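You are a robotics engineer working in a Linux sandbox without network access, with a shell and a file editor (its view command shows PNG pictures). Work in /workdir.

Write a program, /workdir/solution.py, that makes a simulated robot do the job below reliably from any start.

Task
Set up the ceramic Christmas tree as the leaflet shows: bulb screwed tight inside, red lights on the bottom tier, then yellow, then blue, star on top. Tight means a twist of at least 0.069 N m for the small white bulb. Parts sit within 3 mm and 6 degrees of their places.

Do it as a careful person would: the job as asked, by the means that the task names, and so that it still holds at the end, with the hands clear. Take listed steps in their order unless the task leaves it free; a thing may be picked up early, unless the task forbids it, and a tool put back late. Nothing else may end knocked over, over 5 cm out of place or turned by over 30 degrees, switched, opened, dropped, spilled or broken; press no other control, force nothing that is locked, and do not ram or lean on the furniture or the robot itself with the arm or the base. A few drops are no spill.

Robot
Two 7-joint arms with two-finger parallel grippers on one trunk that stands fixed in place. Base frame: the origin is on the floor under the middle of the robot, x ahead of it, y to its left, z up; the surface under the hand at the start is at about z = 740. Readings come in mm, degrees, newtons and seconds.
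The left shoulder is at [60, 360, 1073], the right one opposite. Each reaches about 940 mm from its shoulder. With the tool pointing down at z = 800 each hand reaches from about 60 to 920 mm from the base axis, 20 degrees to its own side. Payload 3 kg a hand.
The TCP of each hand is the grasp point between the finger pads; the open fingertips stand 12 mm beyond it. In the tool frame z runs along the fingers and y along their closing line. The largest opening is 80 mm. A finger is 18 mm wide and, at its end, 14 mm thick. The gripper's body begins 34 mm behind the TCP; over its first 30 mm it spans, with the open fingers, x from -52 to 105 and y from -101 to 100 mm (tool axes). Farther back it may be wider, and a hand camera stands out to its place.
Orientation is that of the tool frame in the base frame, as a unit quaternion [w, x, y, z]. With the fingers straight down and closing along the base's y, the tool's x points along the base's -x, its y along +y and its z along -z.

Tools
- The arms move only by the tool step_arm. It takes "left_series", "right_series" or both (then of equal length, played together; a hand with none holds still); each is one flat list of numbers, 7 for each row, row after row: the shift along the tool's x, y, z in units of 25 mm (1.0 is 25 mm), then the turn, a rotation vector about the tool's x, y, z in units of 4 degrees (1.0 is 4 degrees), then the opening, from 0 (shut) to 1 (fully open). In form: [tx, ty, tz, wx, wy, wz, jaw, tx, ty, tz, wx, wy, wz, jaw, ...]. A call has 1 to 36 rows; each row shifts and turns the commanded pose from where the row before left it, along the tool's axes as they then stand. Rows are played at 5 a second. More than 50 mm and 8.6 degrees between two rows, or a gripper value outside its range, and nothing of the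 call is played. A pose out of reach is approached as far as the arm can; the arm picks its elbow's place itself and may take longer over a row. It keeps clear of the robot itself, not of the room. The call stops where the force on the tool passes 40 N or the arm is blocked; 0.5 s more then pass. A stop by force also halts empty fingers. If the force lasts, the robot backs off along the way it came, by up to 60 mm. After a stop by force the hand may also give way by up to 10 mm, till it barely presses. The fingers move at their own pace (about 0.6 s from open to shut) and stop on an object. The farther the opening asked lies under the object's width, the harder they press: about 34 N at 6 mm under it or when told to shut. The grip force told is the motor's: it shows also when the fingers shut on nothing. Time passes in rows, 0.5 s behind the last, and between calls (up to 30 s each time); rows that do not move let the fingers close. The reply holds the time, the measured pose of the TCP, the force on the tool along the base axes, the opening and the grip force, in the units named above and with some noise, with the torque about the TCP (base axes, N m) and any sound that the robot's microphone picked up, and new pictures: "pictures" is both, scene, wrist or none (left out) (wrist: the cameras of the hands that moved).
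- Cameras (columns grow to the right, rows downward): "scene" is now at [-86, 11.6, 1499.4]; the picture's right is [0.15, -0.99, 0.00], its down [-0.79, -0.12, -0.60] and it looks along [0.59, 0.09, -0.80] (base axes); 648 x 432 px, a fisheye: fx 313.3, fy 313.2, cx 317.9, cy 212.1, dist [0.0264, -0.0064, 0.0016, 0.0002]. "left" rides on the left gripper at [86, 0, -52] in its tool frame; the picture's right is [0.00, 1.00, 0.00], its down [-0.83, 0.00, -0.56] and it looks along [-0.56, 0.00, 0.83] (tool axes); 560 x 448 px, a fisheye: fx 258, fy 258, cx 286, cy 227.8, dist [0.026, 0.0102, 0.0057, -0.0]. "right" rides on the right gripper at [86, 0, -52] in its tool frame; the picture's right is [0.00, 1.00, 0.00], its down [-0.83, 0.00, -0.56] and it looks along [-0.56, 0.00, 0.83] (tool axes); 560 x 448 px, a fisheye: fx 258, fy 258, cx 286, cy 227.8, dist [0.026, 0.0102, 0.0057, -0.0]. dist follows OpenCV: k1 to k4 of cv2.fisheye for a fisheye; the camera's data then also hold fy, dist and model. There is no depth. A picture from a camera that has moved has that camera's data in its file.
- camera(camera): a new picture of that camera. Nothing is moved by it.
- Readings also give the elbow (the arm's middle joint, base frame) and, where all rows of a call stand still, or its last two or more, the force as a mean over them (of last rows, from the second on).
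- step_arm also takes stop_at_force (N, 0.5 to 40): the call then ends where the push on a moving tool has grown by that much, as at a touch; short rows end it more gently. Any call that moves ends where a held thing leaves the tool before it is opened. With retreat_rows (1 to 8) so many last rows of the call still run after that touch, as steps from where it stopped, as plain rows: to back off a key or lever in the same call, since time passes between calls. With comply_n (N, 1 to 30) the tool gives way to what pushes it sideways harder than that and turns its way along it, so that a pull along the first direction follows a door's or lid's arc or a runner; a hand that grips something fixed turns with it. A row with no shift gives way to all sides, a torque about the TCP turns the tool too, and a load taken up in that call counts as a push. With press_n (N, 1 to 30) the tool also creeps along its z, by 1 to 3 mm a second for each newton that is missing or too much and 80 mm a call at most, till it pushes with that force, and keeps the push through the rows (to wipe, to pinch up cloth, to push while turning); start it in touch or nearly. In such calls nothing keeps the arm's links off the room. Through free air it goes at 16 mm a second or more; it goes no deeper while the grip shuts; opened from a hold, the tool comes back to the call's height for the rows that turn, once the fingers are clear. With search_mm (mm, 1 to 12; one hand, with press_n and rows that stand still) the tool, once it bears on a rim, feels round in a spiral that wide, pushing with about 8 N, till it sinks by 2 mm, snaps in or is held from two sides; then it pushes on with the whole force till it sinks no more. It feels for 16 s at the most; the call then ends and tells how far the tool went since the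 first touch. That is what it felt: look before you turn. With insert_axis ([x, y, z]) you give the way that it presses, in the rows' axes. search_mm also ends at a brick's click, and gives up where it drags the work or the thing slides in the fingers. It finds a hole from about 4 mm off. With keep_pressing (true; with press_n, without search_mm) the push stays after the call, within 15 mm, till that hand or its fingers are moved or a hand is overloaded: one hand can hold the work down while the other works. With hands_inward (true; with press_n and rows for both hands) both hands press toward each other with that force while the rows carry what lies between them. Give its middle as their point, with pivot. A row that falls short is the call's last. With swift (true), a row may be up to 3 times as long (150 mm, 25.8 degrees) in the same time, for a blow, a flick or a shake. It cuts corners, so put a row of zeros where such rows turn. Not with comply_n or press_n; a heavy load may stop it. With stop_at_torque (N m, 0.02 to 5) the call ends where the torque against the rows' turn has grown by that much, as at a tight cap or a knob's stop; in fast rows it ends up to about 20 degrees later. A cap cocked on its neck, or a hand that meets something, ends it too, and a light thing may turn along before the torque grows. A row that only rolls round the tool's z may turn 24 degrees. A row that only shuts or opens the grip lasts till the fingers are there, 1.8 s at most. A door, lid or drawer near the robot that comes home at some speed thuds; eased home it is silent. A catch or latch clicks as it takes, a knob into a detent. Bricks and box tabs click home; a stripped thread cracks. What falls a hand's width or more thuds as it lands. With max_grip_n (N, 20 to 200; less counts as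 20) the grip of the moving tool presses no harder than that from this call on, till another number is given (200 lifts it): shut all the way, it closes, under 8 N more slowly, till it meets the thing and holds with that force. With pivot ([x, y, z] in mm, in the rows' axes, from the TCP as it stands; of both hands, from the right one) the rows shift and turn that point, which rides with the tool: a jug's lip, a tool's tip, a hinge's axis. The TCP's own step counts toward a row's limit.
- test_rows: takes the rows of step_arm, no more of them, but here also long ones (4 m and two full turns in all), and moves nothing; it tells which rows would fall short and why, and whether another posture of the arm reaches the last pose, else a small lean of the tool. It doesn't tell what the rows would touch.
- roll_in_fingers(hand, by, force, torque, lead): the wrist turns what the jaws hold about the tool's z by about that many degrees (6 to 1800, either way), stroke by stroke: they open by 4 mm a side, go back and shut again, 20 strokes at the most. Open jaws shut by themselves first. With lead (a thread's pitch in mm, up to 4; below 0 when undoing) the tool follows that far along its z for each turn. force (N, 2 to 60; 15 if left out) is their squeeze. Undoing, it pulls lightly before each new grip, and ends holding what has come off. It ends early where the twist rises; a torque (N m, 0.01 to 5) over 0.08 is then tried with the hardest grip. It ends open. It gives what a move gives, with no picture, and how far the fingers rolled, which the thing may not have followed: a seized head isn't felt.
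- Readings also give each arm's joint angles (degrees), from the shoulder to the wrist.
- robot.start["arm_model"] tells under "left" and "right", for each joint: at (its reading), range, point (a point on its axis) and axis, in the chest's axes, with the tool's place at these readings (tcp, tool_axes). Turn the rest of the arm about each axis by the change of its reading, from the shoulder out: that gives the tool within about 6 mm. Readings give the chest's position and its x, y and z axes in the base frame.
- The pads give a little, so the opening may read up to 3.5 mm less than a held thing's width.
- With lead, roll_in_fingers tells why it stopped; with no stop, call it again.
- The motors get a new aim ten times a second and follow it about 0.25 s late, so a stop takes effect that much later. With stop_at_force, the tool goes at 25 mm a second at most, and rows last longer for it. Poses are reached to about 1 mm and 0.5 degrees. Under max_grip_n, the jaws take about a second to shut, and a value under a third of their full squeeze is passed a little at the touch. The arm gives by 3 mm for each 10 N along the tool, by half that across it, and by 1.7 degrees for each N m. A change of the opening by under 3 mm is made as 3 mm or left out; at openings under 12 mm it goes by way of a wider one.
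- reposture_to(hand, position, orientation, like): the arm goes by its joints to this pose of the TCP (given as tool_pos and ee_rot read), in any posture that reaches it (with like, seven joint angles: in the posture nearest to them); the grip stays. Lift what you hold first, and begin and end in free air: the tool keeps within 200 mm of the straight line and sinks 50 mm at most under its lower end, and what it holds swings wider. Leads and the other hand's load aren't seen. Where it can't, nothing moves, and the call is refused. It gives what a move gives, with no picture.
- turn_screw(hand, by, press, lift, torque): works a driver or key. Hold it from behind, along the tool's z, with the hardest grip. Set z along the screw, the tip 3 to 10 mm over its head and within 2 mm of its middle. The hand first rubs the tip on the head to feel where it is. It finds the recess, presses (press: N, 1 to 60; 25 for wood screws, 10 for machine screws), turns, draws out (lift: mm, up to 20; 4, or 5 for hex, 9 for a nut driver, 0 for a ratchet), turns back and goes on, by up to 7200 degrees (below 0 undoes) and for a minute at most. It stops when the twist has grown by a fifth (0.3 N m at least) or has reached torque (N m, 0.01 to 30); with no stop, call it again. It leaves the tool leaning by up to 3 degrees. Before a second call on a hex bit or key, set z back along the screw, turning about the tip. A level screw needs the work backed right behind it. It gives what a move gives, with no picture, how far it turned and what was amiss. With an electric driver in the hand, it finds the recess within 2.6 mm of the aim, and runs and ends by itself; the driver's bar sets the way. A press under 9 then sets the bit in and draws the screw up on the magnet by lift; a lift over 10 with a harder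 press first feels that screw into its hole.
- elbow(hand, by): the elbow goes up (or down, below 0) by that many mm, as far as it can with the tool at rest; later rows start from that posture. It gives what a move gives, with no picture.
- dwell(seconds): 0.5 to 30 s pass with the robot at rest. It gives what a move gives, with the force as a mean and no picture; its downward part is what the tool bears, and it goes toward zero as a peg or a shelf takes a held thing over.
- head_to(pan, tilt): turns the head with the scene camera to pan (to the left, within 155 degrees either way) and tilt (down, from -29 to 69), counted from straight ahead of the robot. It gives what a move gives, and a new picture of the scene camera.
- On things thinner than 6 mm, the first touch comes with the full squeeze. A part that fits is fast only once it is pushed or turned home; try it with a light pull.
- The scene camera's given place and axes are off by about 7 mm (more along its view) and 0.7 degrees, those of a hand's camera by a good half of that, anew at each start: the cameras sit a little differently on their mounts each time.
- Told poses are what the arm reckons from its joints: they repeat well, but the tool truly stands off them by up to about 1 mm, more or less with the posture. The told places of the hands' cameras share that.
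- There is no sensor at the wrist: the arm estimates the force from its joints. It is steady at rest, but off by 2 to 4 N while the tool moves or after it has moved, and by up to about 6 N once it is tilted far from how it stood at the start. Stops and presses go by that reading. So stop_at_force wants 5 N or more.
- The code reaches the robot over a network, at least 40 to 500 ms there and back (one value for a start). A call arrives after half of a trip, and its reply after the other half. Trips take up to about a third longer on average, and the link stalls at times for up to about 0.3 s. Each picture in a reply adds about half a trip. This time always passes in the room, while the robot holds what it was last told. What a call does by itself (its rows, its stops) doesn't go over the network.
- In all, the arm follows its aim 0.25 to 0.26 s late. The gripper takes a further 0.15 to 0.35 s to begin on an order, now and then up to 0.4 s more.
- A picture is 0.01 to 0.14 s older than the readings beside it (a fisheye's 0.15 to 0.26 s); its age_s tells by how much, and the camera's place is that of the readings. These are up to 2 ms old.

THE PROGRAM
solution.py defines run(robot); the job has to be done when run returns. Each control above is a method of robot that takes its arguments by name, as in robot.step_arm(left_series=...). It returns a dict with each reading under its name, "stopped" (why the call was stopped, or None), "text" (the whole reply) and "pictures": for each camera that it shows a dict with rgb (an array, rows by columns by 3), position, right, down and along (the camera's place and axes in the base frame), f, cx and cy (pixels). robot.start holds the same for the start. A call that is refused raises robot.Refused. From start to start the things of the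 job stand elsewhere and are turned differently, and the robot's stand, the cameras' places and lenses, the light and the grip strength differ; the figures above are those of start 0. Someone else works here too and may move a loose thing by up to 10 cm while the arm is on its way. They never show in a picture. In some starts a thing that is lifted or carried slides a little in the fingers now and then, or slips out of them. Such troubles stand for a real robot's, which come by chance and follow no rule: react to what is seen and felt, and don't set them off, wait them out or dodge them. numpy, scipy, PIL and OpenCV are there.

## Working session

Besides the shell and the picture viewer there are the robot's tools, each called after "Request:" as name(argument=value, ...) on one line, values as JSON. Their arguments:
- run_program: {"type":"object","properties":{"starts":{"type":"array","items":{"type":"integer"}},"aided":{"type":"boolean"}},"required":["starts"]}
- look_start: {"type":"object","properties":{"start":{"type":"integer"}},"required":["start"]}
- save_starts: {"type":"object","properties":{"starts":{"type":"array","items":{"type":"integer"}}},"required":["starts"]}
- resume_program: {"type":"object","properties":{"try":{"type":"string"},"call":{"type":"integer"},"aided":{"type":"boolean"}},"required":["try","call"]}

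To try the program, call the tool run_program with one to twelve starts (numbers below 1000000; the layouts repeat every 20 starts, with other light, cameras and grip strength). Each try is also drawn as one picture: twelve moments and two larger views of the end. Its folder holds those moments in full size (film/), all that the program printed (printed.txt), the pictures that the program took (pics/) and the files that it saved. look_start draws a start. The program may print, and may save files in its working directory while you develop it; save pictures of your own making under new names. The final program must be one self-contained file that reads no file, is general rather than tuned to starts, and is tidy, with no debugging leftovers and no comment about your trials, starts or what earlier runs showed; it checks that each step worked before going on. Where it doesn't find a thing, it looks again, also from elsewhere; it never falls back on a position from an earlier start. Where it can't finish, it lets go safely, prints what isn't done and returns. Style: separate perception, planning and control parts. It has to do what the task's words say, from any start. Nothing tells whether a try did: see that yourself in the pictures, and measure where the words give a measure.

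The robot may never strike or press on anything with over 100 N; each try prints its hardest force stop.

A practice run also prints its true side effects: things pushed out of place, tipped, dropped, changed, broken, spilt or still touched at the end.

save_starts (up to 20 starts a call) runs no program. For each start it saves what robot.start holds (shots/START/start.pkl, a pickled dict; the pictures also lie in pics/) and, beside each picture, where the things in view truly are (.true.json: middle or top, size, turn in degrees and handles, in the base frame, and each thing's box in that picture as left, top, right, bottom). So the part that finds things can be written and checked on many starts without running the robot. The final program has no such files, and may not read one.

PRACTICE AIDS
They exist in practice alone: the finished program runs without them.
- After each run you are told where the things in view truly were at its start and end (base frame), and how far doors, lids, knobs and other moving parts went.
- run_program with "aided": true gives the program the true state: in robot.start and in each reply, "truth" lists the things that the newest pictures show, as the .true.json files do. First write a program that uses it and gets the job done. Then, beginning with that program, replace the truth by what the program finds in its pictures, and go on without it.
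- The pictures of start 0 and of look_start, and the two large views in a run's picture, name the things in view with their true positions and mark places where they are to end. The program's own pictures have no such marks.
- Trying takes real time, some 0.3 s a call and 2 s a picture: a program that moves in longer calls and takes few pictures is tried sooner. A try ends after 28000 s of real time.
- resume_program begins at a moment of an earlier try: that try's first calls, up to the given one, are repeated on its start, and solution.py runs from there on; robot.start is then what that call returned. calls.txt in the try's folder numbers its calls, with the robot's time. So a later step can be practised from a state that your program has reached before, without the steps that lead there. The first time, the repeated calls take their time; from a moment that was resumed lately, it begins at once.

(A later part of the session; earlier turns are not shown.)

```bash
cd /workdir/dev; cat src/50_control.py src/55_skills.py
```

```text
# ======================================================================================
# Control
# ======================================================================================

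class Link:
    """Calls the robot and keeps its newest readings."""

    def __init__(self, robot):
        self.robot, self.readings = robot, dict(robot.start)

    def call(self, tool, **arguments):
        try:
            reply = getattr(self.robot, tool)(**arguments)
        except self.robot.Refused as refusal:
            raise Refusal(f"{tool} was refused: {refusal}") from None
        self.readings.update(reply)
        return reply


class Hand:
    """One arm with its gripper and its camera."""

    ROWS_PER_CALL = 36
    LONGEST_SWING = 50      # of any joint but the last, in one change of posture
    FREE_AIR = TABLE_HEIGHT + 295

    def __init__(self, link, side):
        self.link, self.side = link, side
        self.arm = Arm(link.robot.start, side)
        self.mount = CAMERA_MOUNT
        self.opening = FULLY_OPEN
        self.load = self.grip = None    # the thing it holds, and how
        self.hold = None                # that thing's pose in the tool frame

    def reading(self, name):
        return np.array(self.link.readings[f"{self.side}_{name}"], float)

    @property
    def pose(self):
        w, x, y, z = self.reading("ee_rot")
        return Pose(self.reading("tool_pos"), Rotation.from_quat([x, y, z, w]).as_matrix())

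    @property
    def posture(self):
        return self.reading("joint angles")

    @property
    def width(self):
        return float(self.reading("grip_width"))

    def carried(self):
        """What it holds, in the tool frame."""
        return self.load and Thing(self.load.name, self.load.shape, self.hold)

    def call(self, tool, **arguments):
        reply = self.link.call(tool, **arguments)
        if self.load and (self.width < 2 or "left the tool" in (reply["stopped"] or "")):
            name, self.load = self.load.name, None
            raise Setback(f"the {name} part slipped out of the fingers")
        return reply

    def play(self, steps, pictures="none", **options):
        """Plays steps (shift, rotation); gives the last reply."""
        rows = [[*shift / 25, *rotation / 4, self.opening / FULLY_OPEN]
                for shift, rotation in steps]
        for first in range(0, len(rows), self.ROWS_PER_CALL):
            batch = rows[first:first + self.ROWS_PER_CALL]
            reply = self.call(
                "step_arm", **{f"{self.side}_series": np.ravel(batch).tolist()}, **options,
                pictures=pictures if first + len(batch) == len(rows) else "none")
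            if reply["stopped"]:
                break
        return reply

    def steps_through(self, poses, step, turn_step):
        path = [self.pose]
        for pose in poses:
            path += path[-1].path_to(pose, step, turn_step)
        return [a.step_to(b) for a, b in zip(path, path[1:])]

    def pause(self, rows):
        return [(np.zeros(3), np.zeros(3))] * rows

    def move(self, *poses, step=25, turn_step=8, settle=0, **options):
        """Goes through the poses in straight lines."""
        reply = self.play(self.steps_through(poses, step, turn_step) + self.pause(settle), **options)
        if reply["stopped"]:
            raise Setback(f"the {self.side} hand was stopped: {reply['stopped']}")
        return reply

    def feel(self, *poses, force=7, step=5):
        """Goes slowly through the poses till it meets something; tells how far it fell short."""
        self.play(self.steps_through(poses, step, 4), stop_at_force=force)
        return np.linalg.norm(poses[-1].p - self.pose.p)

    def reposture(self, q):
        """Lets the arm find its own way to the posture; tells whether it found one."""
        pose = self.arm.pose(q)
        x, y, z, w = Rotation.from_matrix(pose.R).as_quat().tolist()
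        try:
            reply = self.call("reposture_to", hand=self.side, position=pose.p.tolist(),
                              orientation=[w, x, y, z], like=q.tolist())
        except Refusal:
            return False
        if reply["stopped"]:
            raise Setback(f"the {self.side} arm was stopped: {reply['stopped']}")
        return True

    def swing(self, first, last):
        """Goes from one posture to the other. Low down, the tool is led along the planned path."""
        p, R, _, _ = self.arm.chain(np.linspace(first, last, 11))
        if p[:, 2].min() < self.FREE_AIR or not self.reposture(last):
            turns = np.degrees(Rotation.from_matrix(R[1:] @ R[:-1].swapaxes(1, 2)).magnitude())
            rows = 10 * max(np.linalg.norm(np.diff(p, axis=0), axis=1).max() / 45, turns.max() / 8)
            self.move(*map(self.arm.pose, np.linspace(first, last, 2 + int(rows))[1:]),
                      step=49, turn_step=8.5)
            if np.abs(self.posture - last).max() > 12:
                self.reposture(last)
        if np.linalg.norm(self.pose.p - p[-1]) > 10:
            raise Setback(f"the {self.side} arm didn't arrive")

    def follow(self, postures):
        """Goes through the postures by straight moves of the joints."""
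        for goal in postures:
            count = 1 + int(np.abs(goal - self.posture)[:6].max() / self.LONGEST_SWING)
            for first, last in itertools.pairwise(np.linspace(self.posture, goal, count + 1)):
                self.swing(first, last)

    def set_opening(self, opening, **options):
        self.opening = opening
        self.play(self.pause(1), **options)

    def grasp(self, thing, grip, force):
        """Shuts the fingers on the thing, and checks that they have it."""
        self.set_opening(0, max_grip_n=force)
        if not -4.5 < self.width - grip.width < 3:
            raise Setback(f"the fingers didn't get hold of the {thing.name} part")
        self.load, self.grip = thing, grip
        self.hold = grip.centred(self.pose.inverse() @ thing.pose)

    def release(self):
        self.load = None
        self.set_opening(self.grip.opening)

    def twist(self, torque, pitch):
        """Screws in what is between the fingers; tells whether the torque was reached."""
        reply = self.call("roll_in_fingers", hand=self.side, by=1800, force=15, torque=torque,
                          lead=pitch)
        self.opening = self.width
        return "rose to the torque" in reply["text"]

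    def look(self, *poses, **options):
        """Goes through the poses, comes to rest and takes a picture."""
        reply = self.move(*poses, settle=2, pictures="wrist", **options)
        return View(reply["pictures"][self.side], self.pose, self.mount,
                    self.width - 3 * bool(self.load))    # the pads bulge round what they hold


class Crew:
    """The two hands at work in the scene; only one of them is away from its rest at a time."""

    GENTLE, FIRM = 20, 200      # limits of the grip force
    UNSEEN = Thing("anything", TABLE, Pose((0, 0, TABLE_HEIGHT + 235)))
    SURVEY = [(400, 380, 0, 72), (610, 380, 0, 78), (610, 120, 0, 78), (400, 120, 0, 72)]
    FURTHER = [(500, 540, -30, 80), (720, 250, 0, 90), (670, 0, -45, 85), (450, 250, -60, 90)]

    def __init__(self, robot):
        link = Link(robot)
        self.hands = {side: Hand(link, side) for side in SIDES}
        self.arms = {side: hand.arm for side, hand in self.hands.items()}
        self.scene = None
        self.random = np.random.default_rng(0)

    @property
    def planner(self):
        return Planner(self.arms, self.scene)

    def other(self, hand):
        return self.hands[OTHER_SIDE[hand.side]]

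    # ---- Getting about

    def space(self, hand, keep_high=False):
        other = self.other(hand)
        things = arm_as_things(other.arm, other.posture, other.pose, other.width)
        things += self.scene.things([hand.load]) if self.scene else []
        things += [self.UNSEEN] if keep_high or not self.scene else []
        return Space(hand.arm, things, hand.width, hand.carried())

    def travel(self, hand, posture, keep_high=False):
        if np.abs(hand.posture - posture).max() > 1:
            hand.follow(self.space(hand, keep_high).transit(hand.posture, posture))

    def reach(self, hand, pose, keep_high=False):
        """Goes to the pose, if that can be done; tells whether it could."""
        scores, postures = self.space(hand, keep_high).rate([[pose]])
        if np.isfinite(scores[0]):
            self.travel(hand, postures[0], keep_high)
        return np.isfinite(scores[0])

    def park(self, hand):
        self.travel(hand, hand.arm.rest)

    def begin(self, way, opening=None):
        """Brings a hand to the beginning of the way, and gives that hand."""
        hand = self.hands[way.side]
        self.park(self.other(hand))
        if opening:
            hand.set_opening(opening)
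        self.travel(hand, way.posture)
        return hand

    def withdraw(self):
        """Takes the hands out of tight places, and to their rests."""
        for hand in self.hands.values():
            if self.space(hand).posture_gap(hand.posture[None])[0] < 15:
                if hand.load:
                    hand.feel(hand.pose.moved(40 * Z), force=12)
                else:
                    hand.set_opening(min(hand.width + 6, FULLY_OPEN))
                    hand.feel(back(hand.pose, 50), force=12)
        for hand in sorted(self.hands.values(), key=lambda hand: -hand.pose.p[2]):
            self.park(hand)

    # ---- Looking round

    def look_from(self, hand, x, y, heading, elevation):
        """Brings the camera high over the table; y and heading count toward the hand's side."""
        sign = SIDES[hand.side]
        R = pointing(sign * heading, 55.7 - elevation) @ CAMERA_MOUNT.R
        camera = Pose((x, sign * y, TABLE_HEIGHT + 395), R)
        return self.reach(hand, camera @ CAMERA_MOUNT.inverse(), keep_high=True)

    def prepare(self):
        """Clears the view and finds how the cameras sit on the hands."""
        for hand in self.hands.values():
            hand.move(Pose((*hand.pose.p[:2], TABLE_HEIGHT + 380), hand.pose.R))
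        for hand in self.hands.values():
            self.park(hand)
        for hand in self.hands.values():
            for y in (200, 330, 80):
                self.look_from(hand, 340, y, 0, 115)
                views = []
                for opening in (20, 50, 80):
                    hand.set_opening(opening)
                    views.append(hand.look())
                mount, quality = fit_mount(views)
                if quality > 0.6:
                    hand.mount = mount
                    break
            self.park(hand)

    def views_from(self, stations, scatter):
        views = []
        for hand in self.hands.values():
            if not hand.load:
                hand.set_opening(FULLY_OPEN)
            for station in stations:
                if self.look_from(hand, *station + scatter * self.random.uniform(-1, 1, 4)
                                  * (40, 40, 30, 5)):
                    views.append(hand.look())
            self.park(hand)
        return views

    def survey(self):
        """Finds all things anew; looks from further places while any of them is missing."""
        views, trouble = [], None
        for stations, scatter in ((self.SURVEY, 0), (self.FURTHER, 0), (self.SURVEY, 1)):
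            views += self.views_from(stations, scatter)
            try:
                scene = self.scene or Scene(views)
                scene.update(views, [hand.load for hand in self.hands.values() if hand.load])
                self.scene, trouble = scene, None
                if scene.complete():
                    break
            except Setback as setback:
                trouble = setback
        if trouble:
            raise trouble

    # ---- Small parts

    def take(self, pick, grip):
        """Picks a part up; gives the hand, or None if a closer look calls for another plan."""
        hand, part = self.begin(pick, grip.opening), pick.goal
        far, near = pick.route[:2]
        views = [hand.look(far)]
        self.scene.confirm(part, views)
        views.append(hand.look(near))
        self.scene.refind(part, views)
        pick = self.planner.pick(hand.side, part, grip, least=0.3, near=pick.route[-1])
        if not pick:
            hand.move(far)
            return None
        tool = pick.route[-1]
        part.pose = tool @ grip.pose
        hand.move(back(tool, 30))
        if hand.feel(tool) > 3:
            raise Setback(f"the fingers met something at the {part.name} part")
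        self.scene.refine(part, views + [hand.look()])
        hand.grasp(part, grip, self.GENTLE)
        self.scene.loose.remove(part)
        hand.move(tool.moved(20 * Z), step=6)
        hand.move(tool.moved(50 * Z))
        return hand

    def measure_hold(self, hand):
        """Shows the held part to the other hand's camera, to learn how it sits in the fingers."""
        observer, sign = self.other(hand), SIDES[hand.side]
        for place in ((400, 0, TABLE_HEIGHT + 320), (360, 0, TABLE_HEIGHT + 380)):
            shown = Pose(place, turn(X, -45 * sign) @ DOWN)
            if self.reach(hand, shown):
                break
        else:
            raise Setback("there is no room to inspect the part")
        watching = Pose(place, turn(X, 45 * sign) @ pointing(90 * sign)).stepped((25, 0, -65))
        holders = {}
        for pose in (shown, shown.stepped(rotation=180 * Z)):
            if self.reach(hand, pose) and self.reach(observer, watching):
                own, view = hand.look(), observer.look()
                view.screens += own.screens
                holders.update({own: own.tool, view: own.tool})
            self.travel(observer, observer.arm.rest)
        hand.hold = search_hold(holders, hand.load.name, hand.hold, hand.grip.height)

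    def keeps_hold(self, hand, views, others=()):
        """Tells whether the held part has slid no more than a little, and takes that much up."""
        hold, quality = follow_hold(views, hand.load.name, hand.hold, hand.grip.height, others)
        kept = quality > 0.45 and np.linalg.norm(hold.p - hand.hold.p) < 2.5
        if kept:
            hand.hold = hold
        return kept

    def push_in(self, hand, place, roll):
        """Lowers the held part into the place; tells whether it went in, or else draws it back."""
        far, near, beside, above, *_, tool = put_route(tool_for(place, roll, hand.hold))
        hand.move(beside, above, step=12)
        if hand.feel(tool, force=6, step=3) < 3 and self.keeps_hold(
                hand, [hand.look()], [Thing("hole", HOLE, place)]):
            return True
        hand.move(above, step=6)
        hand.move(near, far)
        return False

    def insert(self, hand):
        """Puts the held part into its place; tells whether there was a way to."""
        scene, part = self.scene, hand.load
        host = scene.base if part.name == "bulb" else scene.tree
        for attempt in range(4):
            put = self.planner.put(hand.side, part.name, hand.grip, hand.hold, least=0.3)
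            if not put:
                return False
            self.begin(put)
            views = [hand.look(pose) for pose in put.route[:2]]
            scene.refind(host, views)
            if (self.keeps_hold(hand, views) or attempt > 0) and self.push_in(
                    hand, scene.places(part.name)[put.goal], put.roll):
                far, near = put_route(hand.pose)[:2]
                hand.release()
                hand.move(back(hand.pose, 35), step=10)
                scene.accept(part.name, put.goal, [hand.look(near), hand.look(far)])
                return True
            self.measure_hold(hand)
        raise Setback(f"the {part.name} part doesn't go in")

    def put_aside(self, hand):
        """Puts the held part down on a free spot."""
        part = hand.load
        way = self.planner.aside(hand.side, part, hand.grip, hand.hold)
        if not way:
            raise Setback(f"there is no room to put the {part.name} part down")
        self.begin(way)
        tool = way.route[-1]
        hand.move(tool.moved(50 * Z), tool.moved(12 * Z))
        hand.feel(tool.moved(-1.5 * Z), force=5, step=3)
        part.pose = way.goal
        hand.release()
        self.scene.loose.append(part)
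        hand.move(way.route[2], step=8)
        self.scene.refind(part, [hand.look(pose) for pose in way.route[1::-1]])

    def screw_bulb(self):
        """Turns the bulb till it is tight, and feels whether it has gone all the way in."""
        scene, grip = self.scene, SCREWING_GRIP
        bulb = Thing("bulb", BULB, scene.places("bulb")[None])
        bare = copy.copy(scene)
        bare.bulb_in = False
        way = best_of(Planner(self.arms, bare).pick(side, bulb, grip) for side in self.arms)
        if not way:
            raise Setback("no hand reaches the bulb in its socket")
        hand = self.begin(way, grip.opening + 4)
        scene.refind(scene.base, [hand.look(pose) for pose in way.route[:2]])
        tool = Pose(scene.base.pose.apply((BULB_ON_THREAD + grip.height) * Z), way.route[-1].R)
        hand.move(back(tool, 35))
        if hand.feel(tool) > 3:
            raise Setback("the fingers met something at the bulb")
        hand.set_opening(0, max_grip_n=self.GENTLE)
        if hand.width < grip.width - 5:
            scene.bulb_in = False
            raise Setback("the bulb is not in its socket")
        if not any(hand.twist(BULB_TORQUE, BULB_PITCH) for _ in range(4)):
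            raise Setback("the bulb doesn't get tight")
        hand.move(back(tool, 40))
        hand.set_opening(0)
        top = scene.base.pose.p[2] + BULB_TIGHT + BULB.height
        hand.feel(Pose((*tool.p[:2], top + FINGERTIP - 6), tool.R), force=5, step=3)
        proud = hand.pose.p[2] - FINGERTIP - top
        hand.move(way.route[0])
        if abs(proud) > 4:
            raise Setback("the bulb has not gone all the way in")

    # ---- The tree and the base

    def carry(self, thing, way, lift, on_base=False):
        """Carries the tree or the base along the way; the base is looked at first if it is the goal."""
        scene, grip, goal = self.scene, CARRYING_GRIPS[thing.name], way.goal
        hand = self.begin(way, grip.opening + 4)
        far, tool = way.route[:2]
        if on_base and not scene.tree_up:
            over = back(way.route[-1], 110)
            views = [hand.look(over), hand.look(over.stepped((40, 0, 30)))]
            scene.refind(scene.base, views)
            goal = Pose(scene.tree_place().p, goal.R)
        views = [hand.look(far)]
        scene.refind(thing, views)
        views.append(hand.look(back(tool_for(thing.pose, way.roll, grip.pose), 45)))
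        scene.refind(thing, views)
        tool, origin = tool_for(thing.pose, way.roll, grip.pose), thing.pose
        hand.move(back(tool, 40))
        if hand.feel(tool) > 3:
            raise Setback(f"the fingers met something at the {thing.name}")
        hand.grasp(thing, grip, self.FIRM)
        try:
            self.set_down(hand, goal, lift)
        except Setback:
            if hand.load:
                self.set_down(hand, origin, lift, exact=False)
            raise

    def set_down(self, hand, goal, lift, exact=True):
        """Brings the held tree or base to the goal, lets go of it and checks where it stands."""
        thing = hand.load
        target = goal @ hand.hold.inverse()
        path = carry_route(hand.pose, target, max(hand.pose.p[2], target.p[2]) + lift)
        hand.move(path[0], step=8)
        hand.move(*path[1:-1], step=14, turn_step=6)
        for _ in range(4):
            if thing.name == "tree":
                hand.hold = tree_in_hand(hand.look(), self.scene.filled, hand.hold)
            target = goal @ hand.hold.inverse()
            hand.move(target.moved(min(lift, 14) * Z), step=10)
            hand.feel(target.moved(-4 * Z), step=3)
            if hand.pose.p[2] < target.p[2] + 4.5 or not exact:
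                break
            hand.move(target.moved(14 * Z), step=6)
        else:
            raise Setback(f"the {thing.name} doesn't go down into its place")
        thing.pose = hand.pose @ hand.hold
        hand.release()
        self.scene.refind(thing, [hand.look(back(target, distance), step=12) for distance in (45, 110)])
```

```bash
cd /workdir/dev; cat src/60_job.py; cat devlog.py opt.py recorder.py ed.py; ls; ls ..; ls ../runs | tail -30
```

```text
# ======================================================================================
# The job
# ======================================================================================

class Job:
    """Works through the leaflet, and decides each step from the state of the scene."""

    MOST_STEPS, MOST_SETBACKS = 90, 14

    def __init__(self, robot):
        self.crew = Crew(robot)
        self.base_checked = self.bulb_tight = False

    def left_to_do(self):
        scene = self.crew.scene
        if not scene:
            return ["everything"]
        return (["bulb"] * (not self.bulb_tight) + ["tree"] * (not scene.tree_seated)
                + [name for name in (*COLOURS, "star") if scene.empty_holes(name)])

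    def step(self):
        crew, scene, name = self.crew, self.crew.scene, self.left_to_do()[0]
        holder = next((hand for hand in crew.hands.values() if hand.load), None)
        if holder:
            if holder.load.name != name or not crew.insert(holder):
                crew.put_aside(holder)
        elif not self.base_checked:
            self.steady_base()
        elif name == "bulb" and scene.bulb_in:
            self.tighten_bulb()
        elif name == "tree":
            self.set_tree()
        else:
            self.fetch(name)

    def carry(self, thing, goals, lift, on_base=False):
        way = self.crew.planner.carry(thing, goals, lift)
        if not way:
            raise Setback(f"no hand can carry the {thing.name}")
        self.crew.carry(thing, way, lift, on_base)

    def steady_base(self):
        """A base that hangs over the tray's edge is shifted a little."""
        if goal := self.crew.planner.steadier_base():
            self.carry(self.crew.scene.base, [goal], lift=12)
        self.base_checked = True

    def tighten_bulb(self):
        scene = self.crew.scene
        if flat_distance(scene.tree.pose.p, scene.base.pose.p) < 170:
            self.move_tree_from(scene.base)
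        self.crew.screw_bulb()
        self.bulb_tight = True

    def move_tree_from(self, thing):
        way = self.crew.planner.tree_aside(thing)
        if not way:
            raise Setback("there is no room to set the tree aside")
        self.crew.carry(self.crew.scene.tree, way, lift=90)

    def move_aside(self, part, depth=2):
        """Moves a part to a spot where it is easy to take, or else what is in the way of that.

        Tells whether there was anything to do.
        """
        planner = self.crew.planner
        if found := planner.any_pick(part):
            if hand := self.crew.take(*found):
                self.crew.put_aside(hand)
            return True
        obstacle = planner.obstacle_to(part)
        if obstacle is self.crew.scene.tree:
            self.move_tree_from(part)
            return True
        return bool(obstacle and depth and self.move_aside(obstacle, depth - 1))

    def set_tree(self):
        scene = self.crew.scene
        if any(self.move_aside(part) for part in self.crew.planner.parts_in_the_way()):
            return
        place = scene.tree_place()
        self.carry(scene.tree, [place.stepped(rotation=angle * Z) for angle in (0, -40, 40)],
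                   lift=55, on_base=True)

    def fetch(self, name):
        """Picks up a part of that name, or else makes that possible."""
        scene, planner = self.crew.scene, self.crew.planner
        parts = sorted(scene.parts(name), key=lambda part: -part.pose.tilt)
        if not parts:
            raise Setback(f"no {name} part is in sight")
        for part in parts:
            if found := planner.direct_pick(part):
                return self.crew.take(*found)
        for part in parts if name != "bulb" else []:
            if pose := planner.tree_turn(part):
                return self.carry(scene.tree, [pose], lift=3, on_base=True)
        if not any(self.move_aside(part) for part in parts):
            raise Setback(f"no hand can take a {name} part")

    def run(self):
        """Steps on till a last survey finds all in place, or till it has tried long enough."""
        crew, setbacks, surveyed = self.crew, 0, False
        crew.prepare()
        must_look = True
        for _ in range(self.MOST_STEPS):
            try:
                if must_look:
                    crew.withdraw()
                    crew.survey()
                    must_look, surveyed = False, True
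                elif self.left_to_do():
                    surveyed = False
                    self.step()
                elif surveyed:
                    return
                else:
                    must_look = True
            except Setback as setback:
                print(f"Looking again: {setback}.")
                setbacks, must_look = setbacks + 1, True
                if setbacks > self.MOST_SETBACKS:
                    break
        self.give_up()

    def give_up(self):
        crew = self.crew
        try:
            for hand in crew.hands.values():
                if hand.load:
                    crew.put_aside(hand)
            crew.withdraw()
        except Setback as setback:
            print(f"Could not clear away: {setback}.")
        print("Not done:", ", ".join(self.left_to_do()) or "the last check")


def run(robot):
    Job(robot).run()


# ---- development only: log
import functools, time as _time
_LOG = open("log.txt", "w"); _STATE = {"n": 0, "t": 0, "truth": []}
def _log(*a): print("%4d %5.0f" % (_STATE["n"], _STATE["t"]), *a, file=_LOG, flush=True)
def _f(x, d=1): return "(" + ",".join("%.*f" % (d, v) for v in np.ravel(x)) + ")"
def _near(name, p):
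    key = {"tree": "ceramic", "base": "base"}.get(name, name)
    c = [t for t in _STATE["truth"] if key in t["name"]]
    if not c: return ""
    t = min(c, key=lambda t: np.linalg.norm(p - t["centre"]))
    return " err%s tt%d" % (_f(p - t["centre"]), t["tilt"])
def _wrap(owner, name, before=None, after=None):
    f = getattr(owner, name) if not isinstance(owner, dict) else owner[name]
    @functools.wraps(f)
    def g(*a, **k):
        m = before(*a, **k) if before else None
        r = f(*a, **k)
        if after: after(r, m, *a, **k)
        return r
    owner.__setitem__(name, g) if isinstance(owner, dict) else setattr(owner, name, g)
def _count(r, m, s, tool, **k):
    _STATE["n"] += 1; _STATE["t"] = r.get("time", 0)
    if r.get("truth") and r.get("pictures"): _STATE["truth"] = r["truth"]
    if r["stopped"] and "as much as was asked" not in r["stopped"]: _log("   stopped:", r["stopped"][:150])
    if tool == "roll_in_fingers": _log("   roll", r.get("fingers rolled"), r.get("strokes"))
_wrap(Link, "call", after=_count)
_G = globals(); _Q = []
for _n in ("fit_thing", "fit_holes", "fit_hold", "identify"):
    _wrap(_G, _n, after=lambda r, m, *a, **k: _Q.append(r[1]))
_wrap(_G, "fit_mount", after=lambda r, m, *a: _log("mount", _f(np.r_[CAMERA_MOUNT.step_to(r[0])], 2), "q%.2f" % r[1]))
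_gi = lambda n, g: (GRIPS[n] + SPARE_GRIPS[n]).index(g)
_wrap(Crew, "take", before=lambda s, p, g: _log("TAKE", p.goal.name, p.side, "g%d" % _gi(p.goal.name, g), _f(p.goal.middle, 0), "t%.0f" % p.goal.pose.tilt, "s%.1f" % p.score))
_wrap(Crew, "insert", before=lambda s, h: _log(" INSERT"))
_wrap(Crew, "put_aside", before=lambda s, h: _log(" ASIDE"))
_wrap(Crew, "screw_bulb", before=lambda s: _log("SCREW"))
_wrap(Crew, "measure_hold", before=lambda s, h: (_log(" STATION"), h.hold)[1], after=lambda r, m, s, h: _log("   hold change", _f(np.r_[m.step_to(h.hold)]), "q%.2f" % max(_Q[-6:])))
_wrap(Crew, "carry", before=lambda s, t, w, lift, on_base=False: _log("CARRY", t.name, w.side, _f(t.pose.p, 0), _f(w.goal.p, 0), "turn%.0f" % t.pose.step_to(w.goal)[1][2]))
_wrap(Crew, "survey", before=lambda s: _log("SURVEY"), after=lambda r, m, s: _log("   tray", _f(s.scene.tray.pose.p), "tree", _f(s.scene.tree.pose.p), "base", _f(s.scene.base.pose.p), "loose", len(s.scene.loose), "filled", len(s.scene.filled)))
def _chg(tag):
    return dict(before=lambda s, t, v: t.pose, after=lambda r, m, s, t, v: _log("   " + tag, t.name, "d" + _f(t.pose.p - m.p), "t%.1f" % t.pose.tilt, "q%.2f" % _Q[-1] + _near(t.name, t.middle)))
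for _n in ("confirm", "refind", "refine"): _wrap(Scene, _n, **_chg(_n))
_wrap(Scene, "accept", after=lambda r, m, s, n, k, v: _log("   accepted", k, "q%.2f" % _Q[-1]))
_wrap(_G, "follow_hold", after=lambda r, m, v, n, hold, *a: _log("   follow", _f(r[0].p - hold.p), "q%.2f" % r[1]))
_wrap(_G, "tree_in_hand", after=lambda r, m, v, f, hold: _log("   tree in hand", _f(np.r_[hold.step_to(r)]), "q%.2f" % _Q[-1]))
_wrap(Hand, "feel", before=lambda s, *p, **k: s.reading("contact_force"), after=lambda r, m, s, *p, **k: _log("   feel short", _f(s.pose.p - p[-1].p), "dF" + _f(s.reading("contact_force") - m)))
_wrap(Hand, "grasp", after=lambda r, m, s, t, g, f: _log("   grasp w%.1f" % s.width, "off" + _f(s.hold.apply(g.height * Z) - g.pose.apply(g.height * Z)), "a%.1f" % angle_between(s.hold.axis, g.pose.axis)))
_wrap(Setback, "__init__", before=lambda s, m: _log("!! " + m, "q%.2f" % _Q[-1] if _Q else ""))

# ---- state snapshots, for resuming
import pickle as _pk, json as _json
def _pp(p): return (p.p.tolist(), p.R.tolist())
def _snap(job):
    c = job.crew; s = c.scene
    if not s: return
    d = dict(tray=_pp(s.tray.pose), leaflet=_pp(s.leaflet.pose), tree=_pp(s.tree.pose), base=_pp(s.base.pose),
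             loose=[(t.name, _pp(t.pose)) for t in s.loose], filled=sorted(int(k) for k in s.filled), bulb_in=s.bulb_in, held=s.held,
             job={k: v for k, v in vars(job).items() if isinstance(v, (bool, int, float))},
             hands={k: dict(mount=_pp(h.mount), opening=float(h.opening), load=h.load and (h.load.name, _pp(h.load.pose), _gi(h.load.name, h.grip), _pp(h.hold))) for k, h in c.hands.items()})
    with open("states.jsonl", "a") as f: f.write(_json.dumps([_STATE["n"], d]) + "\n")
def _scene_from(d):
    s = Scene.__new__(Scene)
    for n in ("tray", "leaflet", "tree", "base"): setattr(s, n, Thing(n, SHAPES[n], Pose(*d[n])))
    s.tray.floor = True
    s.table = Thing("table", TABLE, s.tray.pose.stepped(-TRAY_HEIGHT * Z), floor=True)
    s.racks = [Thing("rack", rack, s.tray.pose) for rack in RACKS]
    s.loose = [Thing(n, SHAPES[n], Pose(*p)) for n, p in d["loose"]]
    s.filled, s.bulb_in, s.held = set(d["filled"]), d["bulb_in"], d["held"]
    return s
_wrap(Job, "step", before=_snap)
def _resume(run, n, survey=False):
    d = [d for k, d in map(_json.loads, open(f"/workdir/runs/{run}/states.jsonl")) if k == n][-1]
    model = _pk.load(open(f"/workdir/runs/{run}/record.pkl", "rb"))["arm_model"]
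    init = Job.__init__
    def new(job, robot):
        robot.start.setdefault("arm_model", model)
        init(job, robot); c = job.crew; _STATE["n"] = n
        c.scene = _scene_from(d); vars(job).update(d["job"])
        for k, h in c.hands.items():
            e = d["hands"][k]; h.mount, h.opening = Pose(*e["mount"]), e["opening"]
            if e["load"]:
                name, p, g, hold = e["load"]
                h.load, h.grip, h.hold = Thing(name, SHAPES[name], Pose(*p)), (GRIPS[name] + SPARE_GRIPS[name])[g], Pose(*hold)
        c.prepare = lambda: None
        if not survey:
            c.withdraw = lambda: vars(c).pop("withdraw"); c.survey = lambda: vars(c).pop("survey")
    Job.__init__ = new
Job.MOST_SETBACKS = 3


# ---- development only: records every call
import pickle, sys, time, traceback
_run = run
def _pack(reply):
    r = dict(reply)
    r["pictures"] = {k: dict(p, rgb=cv2.imencode(".png", np.ascontiguousarray(p["rgb"]))[1]) for k, p in (reply.get("pictures") or {}).items()}
    return r
class _Recorder:
    def __init__(s, robot):
        s._r, s.start, s.Refused = robot, robot.start, robot.Refused
        s._f = open("record.pkl", "wb"); pickle.dump(_pack(robot.start), s._f); s._n = 0
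    def __getattr__(s, tool):
        def call(**k):
            stack = []; f = sys._getframe(1)
            while f and len(stack) < 12: stack.append(f.f_code.co_name); f = f.f_back
            try: reply = getattr(s._r, tool)(**k)
            except s._r.Refused as e:
                pickle.dump((tool, k, str(e), stack), s._f); s._f.flush(); raise
            pickle.dump((tool, k, _pack(reply), stack), s._f); s._f.flush()
            return reply
        return call
def run(robot):
    t = time.time(); c = time.process_time()
    try: _run(_Recorder(robot))
    except Exception: print(traceback.format_exc()[-1500:])
    print("real %.0f s, cpu %.0f s" % (time.time() - t, time.process_time() - c))
import glob
def sub(old,new,count=1):
    hits=[p for p in sorted(glob.glob('/workdir/dev/src/*.py')) if old in open(p).read()]
    assert len(hits)==1,(hits,old)
    s=open(hits[0]).read(); assert s.count(old)==count,(s.count(old),old)
    open(hits[0],'w').write(s.replace(old,new))
a.png
b.png
ba0.pkl
ba0.py
ba1.pkl
ba1.py
ba2.pkl
ba2.py
build.sh
c.png
cal2.pkl
cal2.py
calls.py
cam.py
col1.py
collect1.py
core.py
d1.py
d2.py
d3.py
d4.py
d5.py
d6.py
d7.py
devlog.py
dump.py
dump_019_start20.pkl
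dump_019_start22.pkl
e1.py
e2.py
e3.py
e4.py
ed.py
exp1.py
fing0.py
fing1.pkl
fing1.py
fing2.pkl
fing2.py
geo0.py
geo1.py
hb0.pkl
hb0.py
hb1.py
jumps.py
kin.py
leaf0.py
leaf1.py
lib0.py
lib1.py
o1.txt
o2.txt
opt.py
rec.py
recorder.py
replay.py
scene_0.pkl
scene_1.pkl
scene_10.pkl
scene_11.pkl
scene_12.pkl
scene_13.pkl
scene_14.pkl
scene_16.pkl
scene_17.pkl
scene_2.pkl
scene_3.pkl
scene_6.pkl
sh.py
sheet.py
sheet_left_0.jpg
sheet_left_18.jpg
sheet_left_9.jpg
sheet_right_0.jpg
sheet_right_18.jpg
sheet_right_9.jpg
sheet_scene_0.jpg
sheet_scene_18.jpg
sheet_scene_9.jpg
shp0.py
shp1.py
shp2.py
shp3.py
src
summ.py
synth.py
t_a.py
t_b.py
t_hold.py
t_hold2.py
t_hole.py
t_hole2.py
t_ins.py
t_mount.py
t_parts.py
t_pick.py
t_pick2.py
t_plan.py
t_prof.py
t_rep.py
t_scene.py
t_stat.py
t_surv.py
t_take.py
t_tray.py
truth.py
v1.py
dev
pics
runs
shots
solution.py
start0
013_start0
013_start11
013_start14
013_start17
013_start6
014_start20
014_start21
015_start22
015_start23
015_start26
015_start30
015_start31
015_start32
015_start33
015_start34
015_start36
015_start37
016_start20
016_start21
017_start20
017_start21
018_start20
019_start20
019_start22
020_start22
021_start22
022_start22
023_start22
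024_start22
025_start22
```

```bash
cd /workdir/dev; for f in rec.py dump.py replay.py t_ins.py t_hole2.py t_b.py t_scene.py t_pick2.py calls.py jumps.py sh.py; do echo "## $f"; cat $f; done
```

```text
## rec.py
import pickle,cv2,numpy as np,sys
sys.path.insert(0,'/workdir/dev')
np.set_printoptions(suppress=True,linewidth=200)
def unpack(r):
    if isinstance(r,str): return r
    r=dict(r); r['pictures']={k:dict(p,rgb=cv2.imdecode(p['rgb'],1)) for k,p in r['pictures'].items()}; return r
def load(run):
    f=open(f'/workdir/runs/{run}/record.pkl','rb'); start=pickle.load(f); L=[]
    while True:
        try: L.append(pickle.load(f))
        except Exception: break
    return start,L
def toolpose(C,r,h):
    w,x,y,z=r[h+'_ee_rot']; return C.Pose(r[h+'_tool_pos'],C.Rotation.from_quat([x,y,z,w]).as_matrix())
def views(C,L,where,hand=None,mounts=None):
    out=[]
    for i,(tool,k,r,stack) in enumerate(L):
        if isinstance(r,str) or where not in stack or not r['pictures']: continue
        r=unpack(r)
        for h,p in r['pictures'].items():
            if h=='scene' or (hand and h!=hand): continue
            v=C.View(p,toolpose(C,r,h),mounts[h] if mounts else C.CAMERA_MOUNT,r[h+'_grip_width']); v.side=h; v.call=i+1; v.reply=r; out.append(v)
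    return out
import glob,json
from truth import truth
RUNS=sorted(p.split('/')[-1] for p in glob.glob('/workdir/runs/01[45]_start*'))
def short(n):
    for k in('red','yellow','blue','star','bulb','base','tree'):
        if k in n: return k
    return n
def mounts_of(C,run):
    m,ds=pickle.load(open('/workdir/dev/fing2.pkl','rb'))
    return {h:C.CAMERA_MOUNT.stepped(ds[run,h][:3],ds[run,h][3:6]) for h in('left','right')}
def stnum(run): return int(run.split('start')[1])
def states(run): return [json.loads(l) for l in open(f'/workdir/runs/{run}/states.jsonl')]
def state_mounts(C,run): return {h:C.Pose(*e['mount']) for h,e in states(run)[0][1]['hands'].items()}
def scene_of(C,d):
    s=C.Scene.__new__(C.Scene)
    for n in ("tray","leaflet","tree","base"): setattr(s,n,C.Thing(n,C.SHAPES[n],C.Pose(*d[n])))
    s.tray.floor=True
    s.table=C.Thing("table",C.TABLE,s.tray.pose.stepped(-C.TRAY_HEIGHT*C.Z),floor=True)
    s.racks=[C.Thing("rack",r,s.tray.pose) for r in C.RACKS]
    s.loose=[C.Thing(n,C.SHAPES[n],C.Pose(*p)) for n,p in d["loose"]]
    s.filled,s.bulb_in,s.held=set(d["filled"]),d["bulb_in"],d["held"]
    return s
def at(C,run,calls,L=None,n0=0):
    L=L or load(run)[1]; ms=state_mounts(C,run); out=[]
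    for c in calls:
        r=unpack(L[c-1-n0][2])
        for h,p in r['pictures'].items():
            v=C.View(p,toolpose(C,r,h),ms[h],r[h+'_grip_width']); v.side=h; v.call=c; v.reply=r; out.append(v)
    return out
def scene_at(C,run,n): return scene_of(C,[d for k,d in states(run) if k<=n][-1])
def tr(v,key): return [t for t in v.reply['truth'] if key in t['name']]
## dump.py
from replay import *
for run in sys.argv[1:]:
  out=[]
  def hook(M,robot):
    pp=lambda p:(p.p.copy(),p.R.copy())
    def tag(r,m,*a,**k): r.call=robot.n
    wrap(M.Hand,'look',after=tag)
    def rec(kind):
        def before(s,t,views): return dict(kind=kind,name=t.name,calls=[v.call for v in views],prior=pp(t.pose),filled=set(s.filled),tree=pp(s.tree.pose))
        def after(r,m,s,t,views): out.append(dict(m,post=pp(t.pose)))
        return dict(before=before,after=after)
    for k in('confirm','refind','refine'): wrap(M.Scene,k,**rec(k))
    def before(s,hand,place,roll): return dict(kind='push',name=hand.load.name,n=robot.n,place=pp(place),hold=pp(hand.hold),tool=pp(M.tool_for(place,roll,hand.hold)),side=hand.side,g=M.GRIPS[hand.load.name].index(hand.grip))
    wrap(M.Crew,'push_in',before,lambda r,m,*a:out.append(dict(m,ok=r)))
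  replay(run,hook); pickle.dump(out,open(f'dump_{run}.pkl','wb'))
## replay.py
"""Replays a recorded run through its own program and pickles perception calls."""
import sys,types,pickle,numpy as np,functools
from rec import load,unpack
def replay(run,hook):
    src=open(f'/workdir/runs/{run}/solution.py').read().split('# ---- development only')[0]
    M=types.ModuleType('old'); sys.modules['old']=M; exec(src,M.__dict__)
    st,L=load(run)
    class Done(BaseException): pass
    class R:
        class Refused(Exception): pass
        start=unpack(st); n=0; last=None
        def __getattr__(s,tool):
            def call(**k):
                if s.n>=len(L): raise Done
                t,kk,r,_=L[s.n]; s.n+=1
                if t!=tool: print('diverged',s.n,t,tool); raise Done
                if isinstance(r,str): raise s.Refused(r)
                r=unpack(r)
                if r['pictures']: s.last=r
                return r
            return call
    robot=R(); hook(M,robot)
    try: M.run(robot)
    except Done: pass
def wrap(owner,name,before=None,after=None):
    f=getattr(owner,name)
    @functools.wraps(f)
    def g(*a,**k):
        m=before(*a,**k) if before else None
        r=f(*a,**k)
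        if after: after(r,m,*a,**k)
        return r
    setattr(owner,name,g)
## t_ins.py
from replay import *
import rec
np.set_printoptions(suppress=True,linewidth=200,precision=1)
for run in sys.argv[1:]:
  out=[]
  def hook(M,robot):
    TH=np.vstack([M.ring(83,16,5,-90),M.ring(60.1,58,4,45),M.ring(39.7,98,3,-90),[(0,0,187)]])
    def before(s,hand,place,roll):
        T=robot.last.get('truth',[]); name=hand.load.name
        if name=='bulb': return None
        est=hand.pose@hand.hold; mid=M.Thing(name,M.SHAPES[name],est).middle
        c=[t for t in T if name in t['name'] and np.linalg.norm(mid-t['centre'])<15]; tr=[t for t in T if 'ceramic' in t['name']]
        if not c or not tr: return None
        tp=M.Pose(np.array(tr[0]['centre'])-93*M.Z,M.turn(M.Z,tr[0]['yaw'])).stepped((0,1.9,0)); H=tp.apply(TH); k=np.linalg.norm(H-place.p,axis=1).argmin()
        tool=M.tool_for(place,roll,hand.hold); y=tool.R[:,1]; x=np.cross(y,M.Z); x*=np.sign(x@tool.R[:,0] if abs(x@tool.R[:,0])>.3 else -x@tool.R[:,2]); B=np.array([x,y,M.Z])
        gi=(M.GRIPS[name]).index(hand.grip)
        return '%d %-6s %s g%d k%d'%(robot.n,name,hand.side[0],gi,k),B@(np.array(c[0]['centre'])-mid),c[0]['tilt'],B@(place.p+8*M.Z-H[k]),(M.unit(H[k]-tp.p)*(1,1,0))@B.T
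    def after(r,m,*a):
        if m: print(m[0],'hold',m[1],'t',m[2],'hole',m[3],'sum',(m[1]+m[3])[:2],'' if r else 'MISS',flush=True)
    wrap(M.Crew,'push_in',before,after)
  replay(run,hook)
## t_hole2.py
from t_hole import *
for dz in (0.5,1,1.5):
    core.HOLES[:]=TH-dz*Z; test(dz,plain((3,3,.5,.1,.1,1.5),783.3))
## t_b.py
from shp0 import *
from sh import outline
run='019_start20'; st,L=load(run); D=pickle.load(open(f'dump_{run}.pkl','rb')); I=[]
for d in D:
    if d['kind']=='refind' and d['name']=='yellow' and 304<d['calls'][0]<322:
        P=Pose(*d['post'])
        for v in at(C,run,d['calls'],L):
            c=v.project(P.p+17*P.axis); half=40*258/np.linalg.norm(v.camera.p-P.p); out=380; k=out/2/half
            A=np.array([[k,0,out/2-k*c[0]],[0,k,out/2-k*c[1]]]); im=cv2.warpAffine(v.rgb,A,(out,out),flags=cv2.INTER_CUBIC)
            g=cv2.warpAffine(np.uint8(255*v.map('gold')),A,(out,out))[...,None].repeat(3,2)
            for u in outline(v,'yellow',P)@A[:,:2].T+A[:,2]: cv2.circle(im,tuple(np.int32(np.round(u))),1,(0,255,255),-1)
            I.append(np.vstack([im[::-1,::-1],g[::-1,::-1]]))
cv2.imwrite('a.png',np.hstack(I)[...,::-1])
## t_scene.py
from shp0 import *
import os
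for run in sys.argv[1:] or RUNS:
    st,L=load(run); T=truth(stnum(run)%20); V=views(C,L,'survey',None,mounts_of(C,run)); t0=time.time()
    S=Scene(V); S.update(V,[]); s=run[-2:]+' n=%d %s'%(len(S.loose),S.filled)
    for p in S.loose:
        t=min([t for t in T if short(t['name'])==p.name],key=lambda t:np.linalg.norm(p.middle-t['centre'])); e=np.linalg.norm(p.middle-t['centre'])
        if e>8: s+=' FALSE %s %s'%(p.name,p.middle.round())
        elif t['tilt']>20 or p.pose.tilt>10: s+=' (%s e%.0f t%.0f/%d h%.0f y%d)'%(p.name[:3],e,p.pose.tilt,t['tilt'],heading_of(p.pose.axis),t['yaw'])
    l=S.tray.pose.inverse()@S.leaflet.pose
    print(s,'leaf',l.p.round(),heading_of(l.R[:,0]).round(),'%.0fs'%(time.time()-t0),flush=True)
    pickle.dump(dict(leaf=S.leaflet.pose,tray=S.tray.pose,loose=[(p.name,p.pose) for p in S.loose]),open('scene_%d.pkl'%(stnum(run)%20),'wb'))
## t_pick2.py
from t_pick import *
import core
PK=[x for x in picks() if x[5]['tilt']<5]
fm=core.feature_map
def chain(tag,spread=(1.5,1.5,.6,.3,.3,3)):
    E=[]
    for run,d,V,S,th,t,B in PK:
        for v in V: v.maps={}
        T=Thing(th.name,PEG,Pose((*Pose(*d['prior']).p[:2],S.floor_under(th.pose.p))))
        T.pose,_=fit_thing(V[:2],T,(4,4,.5,.3,.3,1),(4,3,2),S.racks); e=B@(T.middle-t['centre'])
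        T.pose,q=fit_thing(V,T,spread,reaches_for(V,T.middle,(2,1)),S.racks); E.append([*e,*B@(T.middle-t['centre']),q])
    E=np.array(E); print(tag,np.mean(E,0).round(2).tolist(),np.std(E,0).round(2).tolist(),np.sort(E[:,3]).round(1)[[0,1,2,-3,-2,-1]],flush=True)
def look(pieces):
    for c in COLOURS: LOOKS[c]=[[(FEATURES[c],p) for p in pieces]]
def offs(o):
    def f(rgb,name): return fm(np.float32(rgb)+(o-8),name)
    core.feature_map=f
head=[(4.4,11.3),(5.2,13),(5.45,19),(5.4,23.5),(4.25,28),(2.5,31.4),(0.3,33.8)]
if __name__=='__main__':
    chain('now')
    look(Lathe([(1.4,0.7),(2,1.4),(2,11.3)],head).pieces); chain('shrunk')
    look(Lathe(head).pieces); chain('head only')
    for o in (4,2):
        offs(o); look(PEG.pieces); chain('off%d'%o)
        look(Lathe([(1.4,0.5),(2.1,1.2),(2.1,11.3)],head).pieces); chain('off%d shrunk'%o)
## calls.py
from shp0 import *
run=sys.argv[1]; a,b=int(sys.argv[2]),int(sys.argv[3]); key=sys.argv[4] if len(sys.argv)>4 else None
st,L=load(run); ST=states(run); n0=ST[0][0] if ST[0][0]>60 else 0
for c in range(a,b+1):
    tool,k,r,stack=L[c-1-n0]
    if isinstance(r,str): print(c,tool,'REFUSED',r,k); continue
    h=k.get('hand') or ('left' if 'left_series' in k else 'right')
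    ex={x:r[x] for x in r if 'sound' in x or 'heard' in x}
    s=f"{c} {r['time']:.1f} {tool[:6]} {h[0]} {'/'.join(stack[2:5])} p{np.round(r[h+'_tool_pos'])} F{np.round(r[h+'_contact_force'],1)} w{r[h+'_grip_width']} q{np.round(r[h+'_joint angles'])} {ex or ''} {(r['stopped'] or '')[:40]}"
    if key and r['pictures']: s+=' '+str([(np.round(t['centre'],1).tolist(),t['tilt'],t['yaw']) for t in r.get('truth',[]) if key in t['name']])
    print(s)
## jumps.py
from shp0 import *
for run in sys.argv[1:]:
    st,L=load(run); known={}
    for c,(tool,k,r,stack) in enumerate(L,1):
        if isinstance(r,str) or not r['pictures']: continue
        tcps=[np.array(r[h+'_tool_pos']) for h in SIDES]
        for t in r.get('truth',[]):
            n=short(t['name']); p=np.array(t['centre']); K=known.setdefault(n,[])
            if not any(np.linalg.norm(p-q)<2.5 for q in K):
                K.append(p)
                if c>45 and min(np.linalg.norm(p-x) for x in tcps)>25: print(run,c,n,p,t['tilt'],t['yaw'],stack[3:6])
    print([ (c,r['heard']) for c,(_,_,r,_) in enumerate(L,1) if not isinstance(r,str) and 'heard' in r])
print(L[43][2]['truth'][0])
## sh.py
from shp0 import *
def tip(V,half=70,out=380,n=4,f='a.png',pt=(0,0,8),draw=None):
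    I=[]
    for j,v in enumerate(V):
        c=v.project(v.tool.apply(pt)); k=out/2/half
        A=np.array([[k,0,out/2-k*c[0]],[0,k,out/2-k*c[1]]]); im=cv2.warpAffine(v.rgb,A,(out,out),flags=cv2.INTER_CUBIC)
        if draw is not None:
            for u in draw(j,v)@A[:,:2].T+A[:,2]: cv2.circle(im,tuple(np.int32(np.round(u))),1,(0,255,255),-1)
        im=im[::-1,::-1].copy(); cv2.putText(im,str(v.call),(5,25),0,.8,(255,0,255),2); I.append(im)
    while len(I)%n: I.append(I[0]*0)
    cv2.imwrite(f,np.vstack([np.hstack(I[k:k+n]) for k in range(0,len(I),n)])[...,::-1])
def outline(v,name,pose): return np.vstack([v.project(p) for _,p,_ in edges_of(name)(v,pose)])
```

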